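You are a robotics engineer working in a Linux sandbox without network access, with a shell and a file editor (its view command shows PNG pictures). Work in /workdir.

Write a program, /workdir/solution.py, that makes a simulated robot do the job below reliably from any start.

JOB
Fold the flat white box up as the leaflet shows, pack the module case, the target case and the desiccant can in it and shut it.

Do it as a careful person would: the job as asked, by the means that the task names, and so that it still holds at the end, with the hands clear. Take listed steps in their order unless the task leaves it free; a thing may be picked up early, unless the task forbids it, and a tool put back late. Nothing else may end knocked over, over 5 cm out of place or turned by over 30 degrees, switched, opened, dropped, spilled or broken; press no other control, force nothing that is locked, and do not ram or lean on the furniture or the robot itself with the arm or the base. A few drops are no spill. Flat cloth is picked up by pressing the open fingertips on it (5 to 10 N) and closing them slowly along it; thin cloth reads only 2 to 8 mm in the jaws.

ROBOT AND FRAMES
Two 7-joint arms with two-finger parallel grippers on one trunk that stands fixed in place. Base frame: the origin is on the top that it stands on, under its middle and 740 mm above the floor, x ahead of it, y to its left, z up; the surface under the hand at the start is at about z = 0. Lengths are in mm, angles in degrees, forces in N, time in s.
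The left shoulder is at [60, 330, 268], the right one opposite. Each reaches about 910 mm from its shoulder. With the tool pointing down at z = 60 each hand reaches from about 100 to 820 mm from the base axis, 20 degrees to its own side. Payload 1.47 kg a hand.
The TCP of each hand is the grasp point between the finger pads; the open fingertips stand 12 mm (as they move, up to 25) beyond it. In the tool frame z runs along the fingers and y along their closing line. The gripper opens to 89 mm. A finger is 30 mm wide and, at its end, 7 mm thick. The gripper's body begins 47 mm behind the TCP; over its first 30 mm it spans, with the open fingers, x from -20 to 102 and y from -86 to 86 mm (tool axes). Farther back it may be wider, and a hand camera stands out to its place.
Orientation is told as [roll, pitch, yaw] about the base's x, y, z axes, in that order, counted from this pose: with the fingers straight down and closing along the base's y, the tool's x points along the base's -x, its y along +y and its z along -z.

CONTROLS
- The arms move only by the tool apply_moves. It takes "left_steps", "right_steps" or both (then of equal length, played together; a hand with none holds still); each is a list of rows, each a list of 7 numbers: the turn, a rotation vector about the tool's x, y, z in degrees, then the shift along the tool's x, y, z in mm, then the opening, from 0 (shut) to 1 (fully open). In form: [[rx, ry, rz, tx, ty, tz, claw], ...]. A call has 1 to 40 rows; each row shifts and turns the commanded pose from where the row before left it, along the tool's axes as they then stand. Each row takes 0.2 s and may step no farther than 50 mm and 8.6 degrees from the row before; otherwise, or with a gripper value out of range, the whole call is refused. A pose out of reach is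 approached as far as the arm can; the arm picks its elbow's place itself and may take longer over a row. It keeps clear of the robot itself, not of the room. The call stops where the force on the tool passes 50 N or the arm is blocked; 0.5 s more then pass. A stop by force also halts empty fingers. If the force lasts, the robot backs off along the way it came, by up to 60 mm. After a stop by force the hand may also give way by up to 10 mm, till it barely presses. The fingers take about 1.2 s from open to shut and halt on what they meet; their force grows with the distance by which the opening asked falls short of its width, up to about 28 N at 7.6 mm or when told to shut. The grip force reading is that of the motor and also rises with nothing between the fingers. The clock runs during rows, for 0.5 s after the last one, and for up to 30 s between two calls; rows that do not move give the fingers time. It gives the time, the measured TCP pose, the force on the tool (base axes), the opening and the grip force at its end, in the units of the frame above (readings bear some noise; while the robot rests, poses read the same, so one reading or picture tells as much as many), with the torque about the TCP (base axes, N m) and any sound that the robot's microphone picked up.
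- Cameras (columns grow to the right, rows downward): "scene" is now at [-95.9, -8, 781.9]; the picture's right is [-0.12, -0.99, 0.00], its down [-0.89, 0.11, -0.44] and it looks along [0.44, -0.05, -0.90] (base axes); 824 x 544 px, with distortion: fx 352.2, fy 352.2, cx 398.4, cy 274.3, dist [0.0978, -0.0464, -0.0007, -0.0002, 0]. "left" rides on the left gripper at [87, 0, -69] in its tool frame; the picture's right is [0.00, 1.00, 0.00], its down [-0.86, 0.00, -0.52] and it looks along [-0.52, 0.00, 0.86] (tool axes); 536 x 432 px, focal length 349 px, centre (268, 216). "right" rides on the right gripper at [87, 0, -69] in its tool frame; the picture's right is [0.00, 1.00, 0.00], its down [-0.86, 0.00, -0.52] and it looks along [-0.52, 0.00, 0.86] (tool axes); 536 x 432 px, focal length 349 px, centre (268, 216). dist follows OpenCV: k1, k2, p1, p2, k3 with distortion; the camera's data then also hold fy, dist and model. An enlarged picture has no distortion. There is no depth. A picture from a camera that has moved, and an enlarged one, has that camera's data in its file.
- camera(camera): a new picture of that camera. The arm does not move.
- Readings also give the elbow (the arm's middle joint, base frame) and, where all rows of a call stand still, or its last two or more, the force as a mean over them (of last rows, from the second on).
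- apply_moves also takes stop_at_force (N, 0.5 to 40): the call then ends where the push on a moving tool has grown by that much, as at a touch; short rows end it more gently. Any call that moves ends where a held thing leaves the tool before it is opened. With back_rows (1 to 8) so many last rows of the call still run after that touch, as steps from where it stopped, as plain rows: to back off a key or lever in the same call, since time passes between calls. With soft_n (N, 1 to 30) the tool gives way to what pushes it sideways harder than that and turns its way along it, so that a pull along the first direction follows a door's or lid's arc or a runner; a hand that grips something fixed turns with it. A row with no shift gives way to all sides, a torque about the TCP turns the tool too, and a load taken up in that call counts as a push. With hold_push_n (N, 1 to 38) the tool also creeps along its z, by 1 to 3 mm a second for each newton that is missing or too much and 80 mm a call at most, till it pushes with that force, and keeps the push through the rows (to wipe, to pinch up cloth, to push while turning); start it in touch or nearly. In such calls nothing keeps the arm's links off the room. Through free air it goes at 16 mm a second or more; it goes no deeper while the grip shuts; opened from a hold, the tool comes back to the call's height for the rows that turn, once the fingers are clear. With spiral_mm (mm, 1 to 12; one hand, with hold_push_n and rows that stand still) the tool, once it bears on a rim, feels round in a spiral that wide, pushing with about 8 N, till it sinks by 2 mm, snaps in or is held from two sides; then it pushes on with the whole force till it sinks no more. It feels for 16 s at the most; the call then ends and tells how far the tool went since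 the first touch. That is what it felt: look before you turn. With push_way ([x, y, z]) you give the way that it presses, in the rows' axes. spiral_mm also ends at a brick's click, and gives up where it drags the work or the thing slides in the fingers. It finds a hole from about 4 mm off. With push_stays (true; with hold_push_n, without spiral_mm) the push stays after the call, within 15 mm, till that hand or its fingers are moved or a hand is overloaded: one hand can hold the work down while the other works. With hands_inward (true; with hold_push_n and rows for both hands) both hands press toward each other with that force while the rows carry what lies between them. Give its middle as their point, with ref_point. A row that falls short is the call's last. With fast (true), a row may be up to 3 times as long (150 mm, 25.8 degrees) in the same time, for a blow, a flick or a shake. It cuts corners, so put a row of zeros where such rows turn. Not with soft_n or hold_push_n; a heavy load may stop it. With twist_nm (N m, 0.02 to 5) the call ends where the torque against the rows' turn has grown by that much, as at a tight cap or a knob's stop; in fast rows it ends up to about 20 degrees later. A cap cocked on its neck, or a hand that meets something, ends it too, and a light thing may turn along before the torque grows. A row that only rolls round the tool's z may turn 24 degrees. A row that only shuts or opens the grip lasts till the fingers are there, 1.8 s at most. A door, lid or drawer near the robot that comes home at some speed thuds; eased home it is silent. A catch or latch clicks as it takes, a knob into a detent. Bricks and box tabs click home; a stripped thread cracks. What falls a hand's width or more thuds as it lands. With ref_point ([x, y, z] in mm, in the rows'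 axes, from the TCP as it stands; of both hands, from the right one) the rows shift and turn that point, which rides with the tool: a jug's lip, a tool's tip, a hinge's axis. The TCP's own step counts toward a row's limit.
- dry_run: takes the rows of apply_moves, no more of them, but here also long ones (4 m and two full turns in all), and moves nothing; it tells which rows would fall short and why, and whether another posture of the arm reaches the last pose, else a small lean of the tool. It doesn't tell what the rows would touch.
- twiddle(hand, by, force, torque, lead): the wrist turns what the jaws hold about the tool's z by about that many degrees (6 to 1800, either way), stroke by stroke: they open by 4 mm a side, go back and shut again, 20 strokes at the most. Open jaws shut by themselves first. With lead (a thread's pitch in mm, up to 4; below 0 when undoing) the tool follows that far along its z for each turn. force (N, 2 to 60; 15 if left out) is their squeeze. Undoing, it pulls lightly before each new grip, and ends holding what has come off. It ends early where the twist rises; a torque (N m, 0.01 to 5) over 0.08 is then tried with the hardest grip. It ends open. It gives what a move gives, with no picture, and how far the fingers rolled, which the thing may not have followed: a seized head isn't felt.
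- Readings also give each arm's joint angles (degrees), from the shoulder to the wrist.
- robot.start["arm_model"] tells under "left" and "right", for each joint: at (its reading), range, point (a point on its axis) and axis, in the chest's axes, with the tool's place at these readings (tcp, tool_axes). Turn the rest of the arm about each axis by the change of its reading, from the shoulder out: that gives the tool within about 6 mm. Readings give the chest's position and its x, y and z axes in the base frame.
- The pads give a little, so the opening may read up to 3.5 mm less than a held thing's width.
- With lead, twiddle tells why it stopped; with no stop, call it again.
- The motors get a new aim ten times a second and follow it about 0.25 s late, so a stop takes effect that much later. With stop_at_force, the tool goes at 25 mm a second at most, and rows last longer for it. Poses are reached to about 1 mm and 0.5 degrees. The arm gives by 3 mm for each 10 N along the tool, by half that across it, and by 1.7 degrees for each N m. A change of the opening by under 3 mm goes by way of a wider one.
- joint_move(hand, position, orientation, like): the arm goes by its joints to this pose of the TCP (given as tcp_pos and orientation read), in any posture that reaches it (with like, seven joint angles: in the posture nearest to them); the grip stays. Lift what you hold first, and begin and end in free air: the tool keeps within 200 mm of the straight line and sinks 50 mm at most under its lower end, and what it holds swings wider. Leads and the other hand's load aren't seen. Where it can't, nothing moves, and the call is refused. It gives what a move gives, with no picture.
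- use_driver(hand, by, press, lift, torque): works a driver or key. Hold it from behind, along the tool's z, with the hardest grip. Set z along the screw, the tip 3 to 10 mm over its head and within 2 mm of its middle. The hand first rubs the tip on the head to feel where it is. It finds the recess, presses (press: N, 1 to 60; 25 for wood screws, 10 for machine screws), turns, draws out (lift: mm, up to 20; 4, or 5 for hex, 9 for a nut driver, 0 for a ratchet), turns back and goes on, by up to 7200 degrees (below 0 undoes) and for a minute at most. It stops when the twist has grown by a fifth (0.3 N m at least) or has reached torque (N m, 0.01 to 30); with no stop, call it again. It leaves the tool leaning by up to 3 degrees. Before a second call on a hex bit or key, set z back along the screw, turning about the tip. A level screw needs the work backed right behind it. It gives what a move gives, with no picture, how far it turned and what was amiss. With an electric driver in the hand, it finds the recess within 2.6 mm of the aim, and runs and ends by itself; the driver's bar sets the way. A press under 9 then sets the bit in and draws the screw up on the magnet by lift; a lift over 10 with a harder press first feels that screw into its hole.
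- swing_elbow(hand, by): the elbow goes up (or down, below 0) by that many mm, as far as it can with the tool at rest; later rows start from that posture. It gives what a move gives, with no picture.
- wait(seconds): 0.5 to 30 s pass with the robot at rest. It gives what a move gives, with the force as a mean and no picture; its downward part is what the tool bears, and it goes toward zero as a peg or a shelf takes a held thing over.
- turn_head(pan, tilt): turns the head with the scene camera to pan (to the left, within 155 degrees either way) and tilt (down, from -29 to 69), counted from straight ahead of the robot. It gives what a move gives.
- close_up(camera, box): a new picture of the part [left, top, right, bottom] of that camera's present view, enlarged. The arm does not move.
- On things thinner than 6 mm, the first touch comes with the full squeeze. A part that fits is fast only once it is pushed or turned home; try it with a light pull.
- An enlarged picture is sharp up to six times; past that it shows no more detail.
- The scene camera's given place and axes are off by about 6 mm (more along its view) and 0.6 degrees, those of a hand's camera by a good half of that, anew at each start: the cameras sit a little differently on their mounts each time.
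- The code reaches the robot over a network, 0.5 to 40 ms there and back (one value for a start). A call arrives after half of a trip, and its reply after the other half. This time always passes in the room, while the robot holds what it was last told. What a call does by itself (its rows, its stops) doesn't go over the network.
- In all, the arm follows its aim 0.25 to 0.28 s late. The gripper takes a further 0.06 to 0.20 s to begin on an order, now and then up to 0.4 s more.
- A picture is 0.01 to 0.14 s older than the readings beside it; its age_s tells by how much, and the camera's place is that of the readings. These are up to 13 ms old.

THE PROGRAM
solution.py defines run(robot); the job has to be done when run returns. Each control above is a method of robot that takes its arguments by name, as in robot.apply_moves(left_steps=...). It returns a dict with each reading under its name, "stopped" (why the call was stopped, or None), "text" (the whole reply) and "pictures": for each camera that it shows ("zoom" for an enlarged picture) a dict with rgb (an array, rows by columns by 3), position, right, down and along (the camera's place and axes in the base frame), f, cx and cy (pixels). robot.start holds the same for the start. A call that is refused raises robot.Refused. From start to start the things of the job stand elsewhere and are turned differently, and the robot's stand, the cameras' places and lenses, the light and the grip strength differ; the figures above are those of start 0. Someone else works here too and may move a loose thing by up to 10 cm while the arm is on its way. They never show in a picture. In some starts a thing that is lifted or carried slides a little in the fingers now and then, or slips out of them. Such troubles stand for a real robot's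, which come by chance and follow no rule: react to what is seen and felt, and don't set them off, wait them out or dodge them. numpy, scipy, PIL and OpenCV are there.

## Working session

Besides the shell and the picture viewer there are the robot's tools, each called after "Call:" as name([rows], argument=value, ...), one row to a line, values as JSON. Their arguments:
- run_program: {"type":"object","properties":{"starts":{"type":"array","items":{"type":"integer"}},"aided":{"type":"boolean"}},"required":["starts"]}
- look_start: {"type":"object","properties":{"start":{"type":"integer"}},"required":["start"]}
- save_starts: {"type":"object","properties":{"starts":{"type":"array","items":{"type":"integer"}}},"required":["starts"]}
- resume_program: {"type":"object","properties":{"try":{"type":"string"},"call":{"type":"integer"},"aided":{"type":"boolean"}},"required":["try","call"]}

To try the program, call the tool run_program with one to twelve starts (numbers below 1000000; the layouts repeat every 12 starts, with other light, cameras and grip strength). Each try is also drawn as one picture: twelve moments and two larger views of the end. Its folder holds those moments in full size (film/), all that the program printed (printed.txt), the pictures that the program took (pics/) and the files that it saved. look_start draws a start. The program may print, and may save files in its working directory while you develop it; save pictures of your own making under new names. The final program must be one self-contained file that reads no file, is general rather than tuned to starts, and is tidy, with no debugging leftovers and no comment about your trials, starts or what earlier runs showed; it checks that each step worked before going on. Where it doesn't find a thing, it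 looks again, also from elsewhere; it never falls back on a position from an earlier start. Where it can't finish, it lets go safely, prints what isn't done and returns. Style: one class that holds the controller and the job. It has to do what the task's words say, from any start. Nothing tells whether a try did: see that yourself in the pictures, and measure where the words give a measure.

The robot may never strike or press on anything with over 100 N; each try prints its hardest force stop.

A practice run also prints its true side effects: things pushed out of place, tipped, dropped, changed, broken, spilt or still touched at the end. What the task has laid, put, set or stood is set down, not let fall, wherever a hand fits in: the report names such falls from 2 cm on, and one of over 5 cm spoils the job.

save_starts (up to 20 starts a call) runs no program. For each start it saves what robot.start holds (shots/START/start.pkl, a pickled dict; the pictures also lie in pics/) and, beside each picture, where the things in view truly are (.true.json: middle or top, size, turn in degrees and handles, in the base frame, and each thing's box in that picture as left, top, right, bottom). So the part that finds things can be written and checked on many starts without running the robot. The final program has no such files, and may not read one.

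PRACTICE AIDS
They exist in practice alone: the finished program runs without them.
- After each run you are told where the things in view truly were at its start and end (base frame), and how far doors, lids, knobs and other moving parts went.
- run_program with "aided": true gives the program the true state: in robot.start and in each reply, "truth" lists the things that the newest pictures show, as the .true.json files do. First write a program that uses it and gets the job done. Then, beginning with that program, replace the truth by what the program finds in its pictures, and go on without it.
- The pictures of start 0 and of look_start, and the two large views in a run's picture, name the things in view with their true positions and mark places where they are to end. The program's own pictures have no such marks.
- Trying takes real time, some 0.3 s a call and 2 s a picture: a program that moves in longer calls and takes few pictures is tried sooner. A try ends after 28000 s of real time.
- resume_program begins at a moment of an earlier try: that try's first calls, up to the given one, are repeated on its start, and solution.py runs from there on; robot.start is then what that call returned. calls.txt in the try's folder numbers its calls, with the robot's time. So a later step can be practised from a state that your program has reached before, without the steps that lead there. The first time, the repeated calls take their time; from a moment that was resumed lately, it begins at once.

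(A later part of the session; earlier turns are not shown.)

```bash
cd /workdir && cat job.py
```

```text
import re

import cv2
import numpy as np
from scipy.optimize import least_squares
from scipy.spatial.transform import Rotation

HANDS = ("left", "right")
DOWN = np.diag([-1.0, 1.0, -1.0])
UP = np.array([0.0, 0.0, 1.0])
OPEN = 89.0
WRIST = 247.0

# The fingers (mm)
PLATE = 6.1
BAR = 12.7
BAR_START = 8.0
HALF_FINGER = 15.5

# The blank (mm)
CARD = 3.2
SIDE = 86.6
END = 81.6
WALL = 39.1
EAR = 78.3
WING = 82.5
LID = 152.8
LID_TOP = 222.2
LID_PLANE = 87.0


class Failure(Exception):
    """A step did not work and could not be put right."""


def vec(*values):
    return np.array(values, float)


def turn(axis, degrees):
    return Rotation.from_euler(axis, degrees, degrees=True).as_matrix()


def unit(degrees):
    return vec(np.cos(np.radians(degrees)), np.sin(np.radians(degrees)))


def heading(v):
    return np.degrees(np.arctan2(v[1], v[0]))


def tip_length(width):
    """How far the fingertips stand beyond the TCP at this opening."""
    return np.sqrt(55.0 ** 2 - (width / 2 - 9.0) ** 2) - 29.8


def tool(yaw, lean_a=0.0, lean_b=0.0):
    """Axes of a tool that points down, its wrist leaning toward +a and +b by these angles."""
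    return turn("y", lean_a) @ turn("x", -lean_b) @ turn("z", yaw) @ DOWN


class BoxPacker:
    def __init__(self, robot):
        self.robot = robot
        self.state = robot.start
        self.aim = {h: self.pose(h) + (min(OPEN, self.state[h + "_width"]),) for h in HANDS}
        self.origin, self.axes = np.zeros(3), np.eye(3)
        self.front, self.back = "right", "left"
        self.holder = None
        self.models = robot.start["arm_model"]
        self.chest = vec(*robot.start["chest position"])

    # ---------------------------------------------------------------- motion

    def call(self, name, **args):
        reply = getattr(self.robot, name)(**args)
        if "left_tcp_pos" in reply:
            self.state = reply
        return reply

    def pose(self, hand):
        return vec(*self.state[hand + "_tcp_pos"]), turn("xyz", self.state[hand + "_orientation"]) @ DOWN

    def force(self, hand):
        return vec(*self.state[hand + "_force"])

    def move_both(self, paths, step=25.0, angle=8.0, laden=False, **options):
        """Leads each hand through its waypoints (place, axes, opening), in step with the other."""
        tracks = {h: [self.aim[h]] for h in paths}
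        for goals in zip(*paths.values()):
            starts = [tracks[h][-1] for h in paths]
            turns = [Rotation.from_matrix(s[1].T @ g[1]).as_rotvec() for s, g in zip(starts, goals)]
            count = max(max(np.linalg.norm(g[0] - s[0]) / step, np.degrees(np.linalg.norm(t)) / angle)
                        for s, g, t in zip(starts, goals, turns))
            count = max(1, int(np.ceil(count - 1e-6)))
            for hand, s, g, t in zip(paths, starts, goals, turns):
                tracks[hand] += [(s[0] + k * (g[0] - s[0]), s[1] @ Rotation.from_rotvec(k * t).as_matrix(),
                                  s[2] + k * (g[2] - s[2])) for k in np.arange(1, count + 1) / count]
        for first in range(0, len(next(iter(tracks.values()))) - 1, 40):
            parts = {h: track[first:first + 41] for h, track in tracks.items()}
            rows = {h + "_steps": [self.row(a, b) for a, b in zip(part, part[1:])] for h, part in parts.items()}
            reply = self.call("apply_moves", **rows, **options)
            self.aim.update({h: part[-1] for h, part in parts.items()})
            if reply["stopped"] or "as far as the arm can" in reply["text"]:
                self.settle(*paths)
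                stop = re.search(r"row (\d+)(.*)", reply["stopped"] or "")
                jolt = stop and self.holder and self.holder[0] not in paths and f"({self.holder[0]} hand)" in stop[2]
                if jolt:
                    self.settle(self.holder[0])
                    self.press(self.holder[0], 0.85 * self.holder[1])
                if jolt or stop and "left the tool" in stop[2] and not laden:
                    rest = {h: track[first + int(stop[1]):] for h, track in tracks.items()}
                    return self.move_both(rest, step, angle, **options)
                return reply["stopped"] or "the arm fell short"
        return None

    def settle(self, *hands):
        """Takes the measured pose as the one that the next rows start from."""
        self.aim.update({h: self.pose(h) + self.aim[h][2:] for h in hands})

    @staticmethod
    def row(start, goal):
        spin = Rotation.from_matrix(start[1].T @ goal[1]).as_rotvec(degrees=True)
        return [float(x) for x in (*spin, *(start[1].T @ (goal[0] - start[0])), np.clip(goal[2] / OPEN, 0, 1))]

    def move(self, hand, *waypoints, **options):
        stopped = self.move_both({hand: waypoints}, **options)
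        if stopped:
            raise Failure(f"the {hand} hand was held up: {stopped}")

    def feel(self, hand, waypoint, force=2.0, step=1.0):
        """Moves toward the waypoint till the hand touches something, and tells whether it did."""
        return bool(self.move_both({hand: [waypoint]}, step, stop_at_force=force))

    def lean_on(self, hand, way, force, most):
        """Edges along this way, by that many mm at most, till the hand pushes with this force."""
        gone = step = 0.0
        for _ in range(14):
            self.move(hand, *[self.shifted(hand, step * way)] * 6)
            gone += step
            missing = force + self.force(hand) @ way
            if abs(missing) < 0.6 or gone > most:
                return gone <= most
            step = np.clip(0.45 * missing, -2, 2)
        return False

    def grip(self, hand, width):
        return self.move(hand, self.aim[hand][:2] + (width,))

    def shifted(self, hand, shift):
        place, axes, width = self.aim[hand]
        return place + shift, axes, width

    def shoulder(self, hand):
        return self.chest + self.models[hand]["point"][0]

    def chain(self, hand, joints):
        """The TCP, the tool's axes, and a point and the axis of each joint, at these joint angles."""
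        model = self.models[hand]
        spin, shift, points, axes = np.eye(3), self.chest, [], []
        for point, axis, angle in zip(np.array(model["point"]), np.array(model["axis"]), joints - vec(*model["at"])):
            points.append(spin @ point + shift)
            axes.append(spin @ axis)
            step = Rotation.from_rotvec(axis * angle, degrees=True).as_matrix()
            shift, spin = shift + spin @ (point - step @ point), spin @ step
        return spin @ model["tcp"] + shift, spin @ np.transpose(model["tool_axes"]), np.array(points), np.array(axes)

    def posture(self, hand, place, axes):
        """Joint angles that give this pose with the elbow upright."""
        sign = np.sign(self.models[hand]["axis"][0][2])
        joints = vec(sign * heading(place - WRIST * axes[:, 2] - self.shoulder(hand)) - 10, -10, 10, 120, 0, 70, 0)
        joints[6] = sign * heading(self.chain(hand, joints)[1].T @ axes[:, 0])
        for _ in range(40):
            tcp, now, points, hinges = self.chain(hand, joints)
            error = np.r_[place - tcp, 300 * Rotation.from_matrix(axes @ now.T).as_rotvec()]
            jacobian = np.vstack([np.cross(hinges, tcp - points).T, 300 * hinges.T])
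            jacobian[:, 2] = 0
            step = np.degrees(jacobian.T @ np.linalg.solve(jacobian @ jacobian.T + 100 * np.eye(6), error))
            joints += step * 20 / max(20, np.abs(step).max())
        joints[6] = (joints[6] + 180) % 360 - 180
        return joints

    def jump(self, hand, place, axes):
        """Goes by the joints to a pose in free air, ending with the elbow upright."""
        angles = Rotation.from_matrix(axes @ DOWN).as_euler("xyz", degrees=True)
        self.call("joint_move", hand=hand, position=place.tolist(), orientation=angles.tolist(),
                  like=self.posture(hand, place, axes).tolist())
        self.settle(hand)
        if np.linalg.norm(self.aim[hand][0] - place) > 10:
            raise Failure(f"the {hand} arm could not be brought round")

    def bearing(self, hand, waypoint):
        """A waypoint's yaw, lean and opening, the yaw counted so that the wrist's stop is never crossed."""
        place, axes, width = waypoint
        lean = Rotation.align_vectors([axes[:, 2]], [-UP])[0]
        stop = heading(place - WRIST * axes[:, 2] - self.shoulder(hand))
        yaw = stop + (heading(-lean.inv().apply(axes[:, 0])) - stop) % 360
        return vec(yaw, *lean.as_rotvec(degrees=True), width)

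    def route(self, hand, goal, height):
        """Waypoints that lead straight to above the goal, no lower than this, and keep off the arm's own base."""
        base, ends = self.shoulder(hand)[:2], (self.aim[hand], goal)
        start, end = (vec(*(w[0][:2] - base), max(w[0][2], height), *self.bearing(hand, w)) for w in ends)
        nearest = min(np.hypot(*start[:2]), np.hypot(*end[:2]), 310)
        count = int(max(np.linalg.norm((end - start)[:3]) / 34, np.linalg.norm((end - start)[3:7]) / 7.5)) + 2
        return [(vec(*(base + p[:2] * max(1, nearest / np.hypot(*p[:2]))), p[2]),
                 Rotation.from_rotvec(p[4:7], degrees=True).as_matrix() @ tool(p[3]), p[7])
                for p in np.linspace(start, end, count)]

    def travel(self, hand, goal, height=95.0, **options):
        """Goes to the goal through free air in legs, as the errors of relative steps add up."""
        route = self.route(hand, goal, height)
        legs = len(route) // 12 + 1
        for k in range(legs):
            self.move(hand, *route[k * len(route) // legs:(k + 1) * len(route) // legs], step=37, **options)
            self.settle(hand)
        self.move(hand, route[-1], goal, **options)

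    def park(self, hand, height=150.0):
        side = 1 if hand == "left" else -1
        self.travel(hand, (vec(325, 220 * side, max(180, height)), tool(180 - 30 * side), self.aim[hand][2]), height)

    def get_ready(self):
        """Brings both hands over the leaflet's top to where the work begins."""
        for hand, side in zip(HANDS, (1, -1)):
            self.move(hand, self.shifted(hand, UP * max(0, 340 - self.aim[hand][0][2])))
            self.jump(hand, vec(350, 220 * side, 340), tool(180 - 30 * side))
            self.park(hand)

    # ---------------------------------------------------------------- the box's frame

    def set_frame(self, x, y, yaw):
        """a runs across the box, away from the robot; b runs from its front to its lid."""
        self.origin, self.axes = vec(x, y, 0), turn("z", yaw)
        self.front, self.back = "right", "left"
        if self.axes[0, 0] < 0:
            self.axes[:, 0] *= -1
            self.front, self.back = "left", "right"

    def at(self, a, b, z, axes, width=0.0, point=(0.0, 0.0)):
        """The waypoint that puts this point of the fingertips' plane at (a, b, z) of the box."""
        place = vec(a, b, z) - axes @ vec(*point, tip_length(width))
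        mirror = np.diag([1.0, np.sign(np.linalg.det(self.axes)), 1.0])
        return self.origin + self.axes @ place, self.axes @ axes @ mirror, width

    def where(self, hand, point=(0.0, 0.0)):
        """Where that point of the fingertips' plane is now, in the box's frame."""
        place, axes = self.pose(hand)
        offset = vec(point[0], point[1] * np.sign(np.linalg.det(self.axes)), tip_length(self.state[hand + "_width"]))
        return self.axes.T @ (place + axes @ offset - self.origin)

    # ---------------------------------------------------------------- folding

    def pin(self, hand, a, b, axes, push=32.0):
        """Holds the box's floor down with shut fingers."""
        self.travel(hand, self.at(a, b, CARD + 12, axes))
        self.move(hand, self.at(a, b, CARD + 3, axes), step=5)
        self.press(hand, push)

    def press(self, hand, push):
        """Builds up a lasting push straight down, with no strain to the sides."""
        lasting = dict(push_stays=True, push_way=(-self.aim[hand][1][2]).tolist())
        self.move(hand, *[self.aim[hand]] * 3, hold_push_n=min(push, 14), **lasting)
        for ahead in (push / 14, 1) if push > 14 else ():
            shift = 0.4 * ahead * self.force(hand) * (1, 1, 0)
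            self.move(hand, *[self.shifted(hand, k * shift) for k in (0.4, 0.8, 1, 1)], hold_push_n=push, **lasting)
        self.note("pin", hand)
        self.holder = hand, push
        if self.force(hand)[2] < 0.6 * push - 1:
            raise Failure("the box could not be held down")

    def unpin(self, hand):
        self.holder = None
        self.move(hand, self.shifted(hand, 30 * UP), step=15)
        self.settle(hand)

    def touch_down(self, hand, spot, out):
        self.travel(hand, spot(out + 2, 10))
        self.move(hand, spot(out, 2.5), step=5)
        self.feel(hand, spot(out, -4))

    def lift_edge(self, hand, spot, reach, squeeze, top=85.0):
        """Presses on the edge of a flat panel and takes it up by friction till the crease keeps a bend.

        spot(out, z) gives the waypoint with the fingertip that far out from the crease."""
        def arc(*angles, below=0.3):
            return [spot(reach * out - 2, reach * up - below) for out, up in map(unit, angles)]

        self.move(hand, spot(reach + 4, -0.3), *arc(0), step=3)
        self.note("edge", hand)
        inward = self.aim[hand][1].T @ (spot(0, 0)[0] - spot(1, 0)[0])
        self.move(hand, *arc(0, 0, 0, 0, 13, 26, 38), step=3, hold_push_n=squeeze, push_way=inward.tolist())
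        self.note("lifted", hand)
        if np.linalg.norm(self.pose(hand)[0] - self.aim[hand][0]) > 14:
            raise Failure("slipped")
        self.move(hand, *arc(*np.linspace(54, top, 3), below=5), step=3)
        self.note("on", hand)

    @staticmethod
    def on_panel(angle, reach, margin=6.0):
        """Where the fingertip has to be (out from the crease, up from it) for its back to bend a panel so far."""
        along, normal = unit(angle), unit(angle - 90)
        step = vec(BAR - PLATE, -BAR_START)
        if angle < 90:
            place = reach * along + step - (0, margin)
        else:
            place = (reach - margin) * along + step + normal * max(0.0, -normal @ step)
        return place + normal * (CARD / 2 - vec(3.0, 1.5))

    def edge_spot(self, crease, outward, yaw):
        def spot(out, z):
            return self.at(*(crease + (out + PLATE) * outward), z, tool(yaw))
        return spot

    def fold_up(self, hand, spot, reach, top=136, dwell=10, squeeze=16):
        """Bends a flat panel up and over."""
        self.touch_down(hand, spot, reach + 7)
        self.lift_edge(hand, spot, reach, squeeze)
        self.move(hand, spot(reach + 14, 0.8 * reach), step=8)
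        self.settle(hand)
        self.push_over(hand, spot, reach, top, dwell)

    def push_over(self, hand, spot, reach, top, dwell):
        """Bends a panel that already stands off the table on to this angle, and keeps it there a while."""
        self.move(hand, spot(reach + 12, 1.5), step=8)
        self.note("rest", hand)
        arc = [self.on_panel(angle, reach) for angle in np.linspace(20, top, 9)]
        arc = [spot(out, max(1.0, z + CARD / 2)) for out, z in arc]
        self.move(hand, *arc, step=4)
        self.note("bent", hand)
        self.call("wait", seconds=dwell)
        self.move(hand, *arc[:2:-1], step=6)
        self.note("after", hand)

    def raise_side(self, side, hand, holder, b=0.0):
        own = {self.front: 270, self.back: 90}
        self.pin(holder, -64 * side, b, tool(own[holder], -5 * side))
        self.fold_up(hand, self.edge_spot(vec(side * SIDE, b), vec(side, 0), own[hand]), WALL)

    def carry(self, hand, x, y, lean):
        """Takes the box by its standing far side and sets it down square, with its middle at (x, y)."""
        axes = tool(270 if hand == self.front else 90, lean)
        a = SIDE + lean / 4
        self.travel(hand, self.at(a, 40, 18, axes, 40))
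        self.move(hand, self.at(a, 40, 14, axes))
        self.grip(hand, 0)
        self.note("gripped", hand)
        self.move(hand, self.at(a, 40, 40, turn("x", 3) @ axes), step=6)
        self.note("up", hand)
        self.set_frame(x, y, 0 if self.front == "right" else 180)
        self.move(hand, self.at(a, 40, 40, turn("x", 3) @ axes), self.at(a, 40, 14, axes), step=8, angle=3)
        self.note("down", hand)
        self.grip(hand, 30)
        self.move(hand, self.shifted(hand, 50 * UP))

    def fold_ear(self, side, end, dwell):
        hand = self.front if end < 0 else self.back
        axes = tool(180 + 45 * end * (1 if side > 0 else 1))
        path = []
        for angle in np.linspace(-25, 146, 10):
            along = vec(-side, end) * unit(90 - angle)
            normal = vec(side, end) * unit(angle)
            reach = HALF_FINGER * abs(normal @ axes[:2, 0]) + PLATE * abs(normal @ axes[:2, 1])
            reach = max(reach, 8 * abs(normal @ axes[:2, 0]) + BAR * abs(normal @ axes[:2, 1]))
            place = vec(side * (SIDE + 2), end * EAR) + 32 * along + (reach + CARD / 2 - 1) * normal
            path.append(self.at(*place, 9, axes))
        self.travel(hand, path[0])
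        self.move(hand, *path, step=6)
        self.note("ear", hand)
        if dwell:
            self.call("wait", seconds=dwell)
        self.move(hand, *path[:3:-1], step=10)
        self.note("ear rest", hand)

    def crease_roll(self):
        hand = self.front
        spot = self.edge_spot(vec(0, -121), vec(0, -1), 180)
        self.touch_down(hand, spot, 50)
        self.lift_edge(hand, spot, 42.8, 13, 70)
        self.move(hand, spot(56, 30), step=8)
        self.settle(hand)
        self.note("inner rest", hand)
        self.move(hand, spot(52, 2), step=8)
        for out, z in ((30, 9), (14, 7), (6, 8), (0, 9), (-8, 10.5)):
            self.move(hand, spot(out, z), step=4)
            self.note("low", hand)
        self.call("wait", seconds=4)
        self.move(hand, spot(25, 20), spot(30, 60), step=10)
        self.note("roll rest", hand)

    def raise_front(self):
        hand = self.front
        self.move(hand, self.at(0, -121, 56, tool(180), 50), step=6)
        self.move(hand, self.at(0, -122, 24, tool(180), 50), step=10)
        self.move(hand, self.at(0, -122, 24, tool(180), 5), step=2)
        self.grip(hand, 0)
        self.note("pinched", hand)
        for angle, lean in ((20, 4), (40, 8), (60, 12)):
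            b, z = vec(-END, CARD / 2) + WALL * unit(180 - angle) + 22 * unit(90 - lean)
            self.move(hand, self.at(0, b, z, tool(180, 0, lean)), step=4, angle=2)
            self.note("raise", hand)
        self.grip(hand, 50)
        spot = self.edge_spot(vec(0, -END), vec(0, -1), 180)
        self.move(hand, self.at(0, -100, 76, tool(180), 50), spot(WALL + 12, 70), step=10)
        self.push_over(hand, spot, WALL, 96, 5)

    def astride(self, far, near):
        """The waypoint that puts the fingertips' outer edges at these two (a, z) over the back ears."""
        span, (a, z) = vec(*far) - near, (vec(*far) + near) / 2
        return self.at(a, EAR + 5, z, tool(270, -heading(span)), min(OPEN, np.linalg.norm(span) - 2 * PLATE))

    def hold_sides(self):
        """Presses both back ears down, one after the other, which draws the sides upright."""
        hand = self.back
        self.travel(hand, self.astride((55, 56), (-46, 62)))
        self.move(hand, self.astride((55, 40), (-46, 46)), step=5)
        self.note("over", hand)
        self.move(hand, self.astride((47, 31), (-53.7, 41)), step=2)
        self.note("first", hand)
        self.move(hand, self.astride((47, 31), (-53.7, 39)), self.astride((47, 31), (-46, 30.5)), step=0.8)
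        self.note("second", hand)
        self.move(hand, *[self.aim[hand]] * 3, hold_push_n=5, push_stays=True)
        self.note("held", hand)

    def outer_pad(self, b, z, lean, width):
        """The waypoint with the tip of the front-side finger's pad at (b, z), the wrist leaning to the front."""
        return self.at(0, b, z, tool(180, 0, -lean), width, (0, width / 2))

    def roll_in(self):
        hand, outer = self.front, self.outer_pad
        self.move(hand, outer(-150, 50, 22, 33), step=15)
        self.move(hand, outer(-117, 45, 25, 33), outer(-97, 30, 25, 33), outer(-85, 31, 25, 33),
                  outer(-84, 29, 12, 31), outer(-83, 26, 0, 28), step=3, angle=2.5)
        self.move(hand, outer(-83, 20, 0, 23), outer(-83, 15, 0, 19), outer(-83, 7, 0, 22), step=1.5)
        self.grip(hand, 0)
        self.note("rolled", hand)

    def lock_tabs(self):
        hand = self.front
        self.grip(self.back, 50)
        self.unpin(self.back)
        self.pin(self.back, 0, 25, tool(180, 0, 20), 30)
        for _ in range(9):
            self.move(hand, self.shifted(hand, self.axes @ vec(0, -3, 0.7)), step=1)
            self.note("pull", hand)
            if self.state[hand + "_width"] < 11:
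                break
        self.move(hand, self.pose(hand) + (0.0,), step=4)
        self.grip(hand, 30)
        self.call("wait", seconds=2)

    def hold_front(self, x, y):
        """Takes the tray by its front wall, slides it square to (x, y) and holds it down there."""
        hand = self.front
        self.travel(hand, self.at(0, -EAR, 8, tool(180), 34), 80)
        self.grip(hand, 0)
        self.note("front held", hand)
        self.set_frame(x, y, 0 if hand == "right" else 180)
        self.move(hand, self.at(0, -EAR, 8.5, tool(180)), step=8, angle=3)
        self.note("slid", hand)

    def let_go(self):
        self.grip(self.front, 30)
        self.unpin(self.front)

    def crease_back(self):
        """Tips the tray up over its back crease while the lid lies on the table."""
        hand = self.front

        def tipped(angle):
            place = vec(0, END, CARD / 2) + turn("x", -angle) @ vec(0, -EAR - END, 6)
            return self.at(*place, tool(180, 0, angle + min(3, angle / 3)))

        for angles in ((3, 6, 10), (14, 18), (22, 26), (32, 40), (46, 52, 58)):
            self.move(hand, *map(tipped, angles), step=8, angle=3)
            self.note("tipped", hand)
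        self.call("wait", seconds=4)
        self.move(hand, *map(tipped, range(54, -1, -6)), step=12, angle=4)
        self.grip(hand, 20)
        self.grip(hand, 0)
        self.let_go()
        self.note("creased", hand)

    def fetch_lid(self, dwell=0):
        """Hooks the rear finger behind the leaning lid and draws it upright."""
        hand = self.back

        def pad(angle, out, rise):
            b, z = LID_TOP * unit(angle) + (END + out, rise)
            return self.at(45, b, z, tool(180), 50, (0, -25))

        self.travel(hand, pad(24, 8, -15), 210)
        self.move(hand, *[pad(angle, 2, -15) for angle in range(25, 90, 8)], step=14)
        if dwell:
            self.move(hand, pad(98, 2, -15), step=10)
            self.call("wait", seconds=dwell)
            self.move(hand, pad(89, 2, -15), step=10)
        self.note("fetched", hand)

    def behind_lid(self, a, z, width=50.0):
        return self.at(a, LID_PLANE + 1.5, z, tool(180), width, (0, -width / 2))

    def bend_wing(self, side):
        hand = self.back

        def held(angle, width=0.0):
            spin = turn("z", -side * angle)
            return self.at(*(vec(side * WING, LID_PLANE, 160) + spin @ vec(23 * side, 0, 0)), spin @ tool(180), width)

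        self.move(hand, *[self.behind_lid(side * a, z) for a, z in ((68, 207), (82, 185), (92, 160), (105.5, 160))], step=12)
        self.note("at wing", hand)
        self.move(hand, held(0, 6), step=4)
        self.grip(hand, 0)
        self.note("wing held", hand)
        self.move(hand, *map(held, range(15, 61, 15)), angle=6)
        self.note("twist", hand)
        self.move(hand, *map(held, range(72, 101, 14)), angle=6)
        self.note("twist", hand)
        self.call("wait", seconds=4)
        self.move(hand, held(85), held(65), angle=6)
        self.grip(hand, 25)
        self.move(hand, self.shifted(hand, 50 * UP))
        self.note("wing rest", hand)

    def hem_wing(self, side):
        hand = self.back

        def astride(rear, front, z):
            span = vec(*front) - (rear, 0)
            width = np.linalg.norm(span)
            axes = tool(180 + side * (90 - heading(span)))
            return self.at(side * (WING + rear), LID_PLANE + 1.5, z, axes, width, (-side * HALF_FINGER, -width / 2))

        self.move(hand, astride(-22, (20, 38), 207), step=12)
        self.move(hand, astride(-12, (28, 35), 190), astride(-10, (30, 32), 160), step=6)
        self.note("astride", hand)
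        for rear, front in ((-10, (24, 17)), (-10, (12, 22)), (-12, (0, 25)), (-16, (-14, 21)), (-24, (-24, 10))):
            self.move(hand, astride(rear, front, 160), step=2, angle=4)
            self.note("hem", hand)
        self.grip(hand, 0)
        self.note("hem shut", hand)
        self.call("wait", seconds=4)
        self.move(hand, astride(-16, (-14, 50), 160), step=3)
        self.move(hand, astride(-26, (-26, 50), 207), step=10)
        self.note("hem rest", hand)

    def bend_flap(self):
        hand = self.back

        def held(wall, lid, lean, width=0.0):
            b, z = vec(END, CARD / 2) + WALL * unit(wall) + LID * unit(wall + lid) + 6 * unit(90 + lean)
            return self.at(30, b, z, tool(180, 0, -lean), width, (0, min(0, (CARD - width) / 2)))

        self.move(hand, self.behind_lid(30, 207), self.behind_lid(30, 199), step=12)
        self.move(hand, held(83, 7, 0, 6), step=4)
        self.grip(hand, 0)
        self.note("flap held", hand)
        self.move(hand, held(69, 7, 10), held(55, 7, 21), held(41, 7, 32), held(28, 5, 44), step=10)
        self.note("flap", hand)
        self.call("wait", seconds=4)
        self.move(hand, held(40, 3, 17), step=10)
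        self.grip(hand, 40)
        self.move(hand, self.shifted(hand, -45 * self.aim[hand][1][:, 2]))
        self.note("flap rest", hand)

    # ---------------------------------------------------------------- packing

    def pack(self, place, yaw, width, a, b, lean):
        hand = "right"
        out = place - self.shoulder(hand)[:2]
        yaw += 180 * (unit(yaw) @ out > 0)
        axes = turn("z", yaw) @ tool(0, -lean)
        grasp = vec(*place, 27) - 10 * (axes[:, 2] + UP)
        gate = vec(*(self.shoulder(hand)[:2] + 280 * unit(heading(out))), 72)
        self.travel(hand, (gate + 23 * UP, axes, width + 24))
        self.travel(hand, (grasp, axes, width + 24))
        self.grip(hand, 0)
        self.note("grasped", hand)
        self.travel(hand, (gate, axes, 0.0), 72, laden=True)
        axes = turn("z", 90) @ tool(0, -lean)
        goal = self.origin + self.axes @ vec(a, b, 27 + CARD + 4) - 10 * (axes[:, 2] + UP)
        self.travel(hand, (goal, axes, 0.0), 84, laden=True)
        self.call("wait", seconds=3)
        self.note("carried", hand)
        self.feel(hand, self.shifted(hand, -9 * UP))
        self.note("set", hand)
        self.grip(hand, width + 8)
        self.move(hand, self.shifted(hand, 55 * UP))
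        self.call("wait", seconds=3)
        self.note("empty", hand)

    # ---------------------------------------------------------------- shutting

    def shut(self):
        back, front = self.back, self.front

        def behind(angle):
            b, z = (WALL + LID) * unit(angle) + (END + BAR + 2, -20)
            return self.at(45, b, z, tool(180))

        def on_lid(gap, along, lean=0.0, width=0.0, a=0.0):
            b, z = vec(END, WALL + CARD / 2) + along * unit(180 - gap) + CARD / 2 * unit(90 - gap)
            return self.at(a, b, z, tool(180, 0, lean), width, (0, width / 2 + PLATE * (gap > lean)))

        def astride(lean, b=84.5):
            return self.at(0, b, 31, tool(180, 0, lean), OPEN, (0, -OPEN / 2))

        def guide(b, z=49.5, lean=10.0):
            return self.at(15, b, z, tool(90, 0, -lean), 0, (-HALF_FINGER, 0))

        self.travel(back, behind(28), 220)
        self.move(back, *map(behind, range(32, 90, 8)), step=12)
        self.note("upright", back)
        self.move(back, on_lid(80, 130, 5, a=45), on_lid(70, 130, 12, a=45), on_lid(62, 130, 16, a=45), step=8)
        self.note("broken", back)
        self.grip(front, 20)
        self.move(front, self.at(0, -EAR, 48, tool(180), 20), self.at(0, -120, 55, tool(180, 0, -10)), step=10)
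        self.travel(front, guide(-95, 20, 20), 70)
        self.move(front, guide(-83.5, 20, 20), step=4)
        self.note("stop", front)
        for gap in (52, 45, 38):
            self.move(back, on_lid(gap, 130, 16, a=gap - 20), step=8)
            self.note("over", back)
        self.move(back, on_lid(28, 90, 18, 50), on_lid(20, 66, 22, OPEN), astride(19, 95), step=8)
        self.move(back, astride(18.5), step=3)
        self.note("backed", back)
        self.move(front, guide(-100, 30, 20), guide(-105), step=8)
        for b in (-75, -64):
            self.move(front, guide(b), step=3)
            self.note("guide", front, back)
        for lean in (15, 13, 11):
            self.move(back, astride(lean), angle=1)
            self.note("tuck", front, back)
        for b in (-68, -72, -85):
            self.move(front, guide(b), step=3)
            self.note("off", front, back)
        self.move(front, guide(-85, 76), guide(-40, 76), step=12)
        self.move(front, guide(-40, 56), step=4)
        self.note("second", front, back)
        self.move(back, self.shifted(back, 40 * UP + 15 * self.axes[:, 1]), step=8)
        for z in (48, 43, 40, 37):
            self.move(front, guide(-40, z + 4), step=1.5)
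            self.note("down", front)
        self.call("wait", seconds=6)
        self.move(front, guide(-40, 70), step=6)
        self.note("free", front)
```

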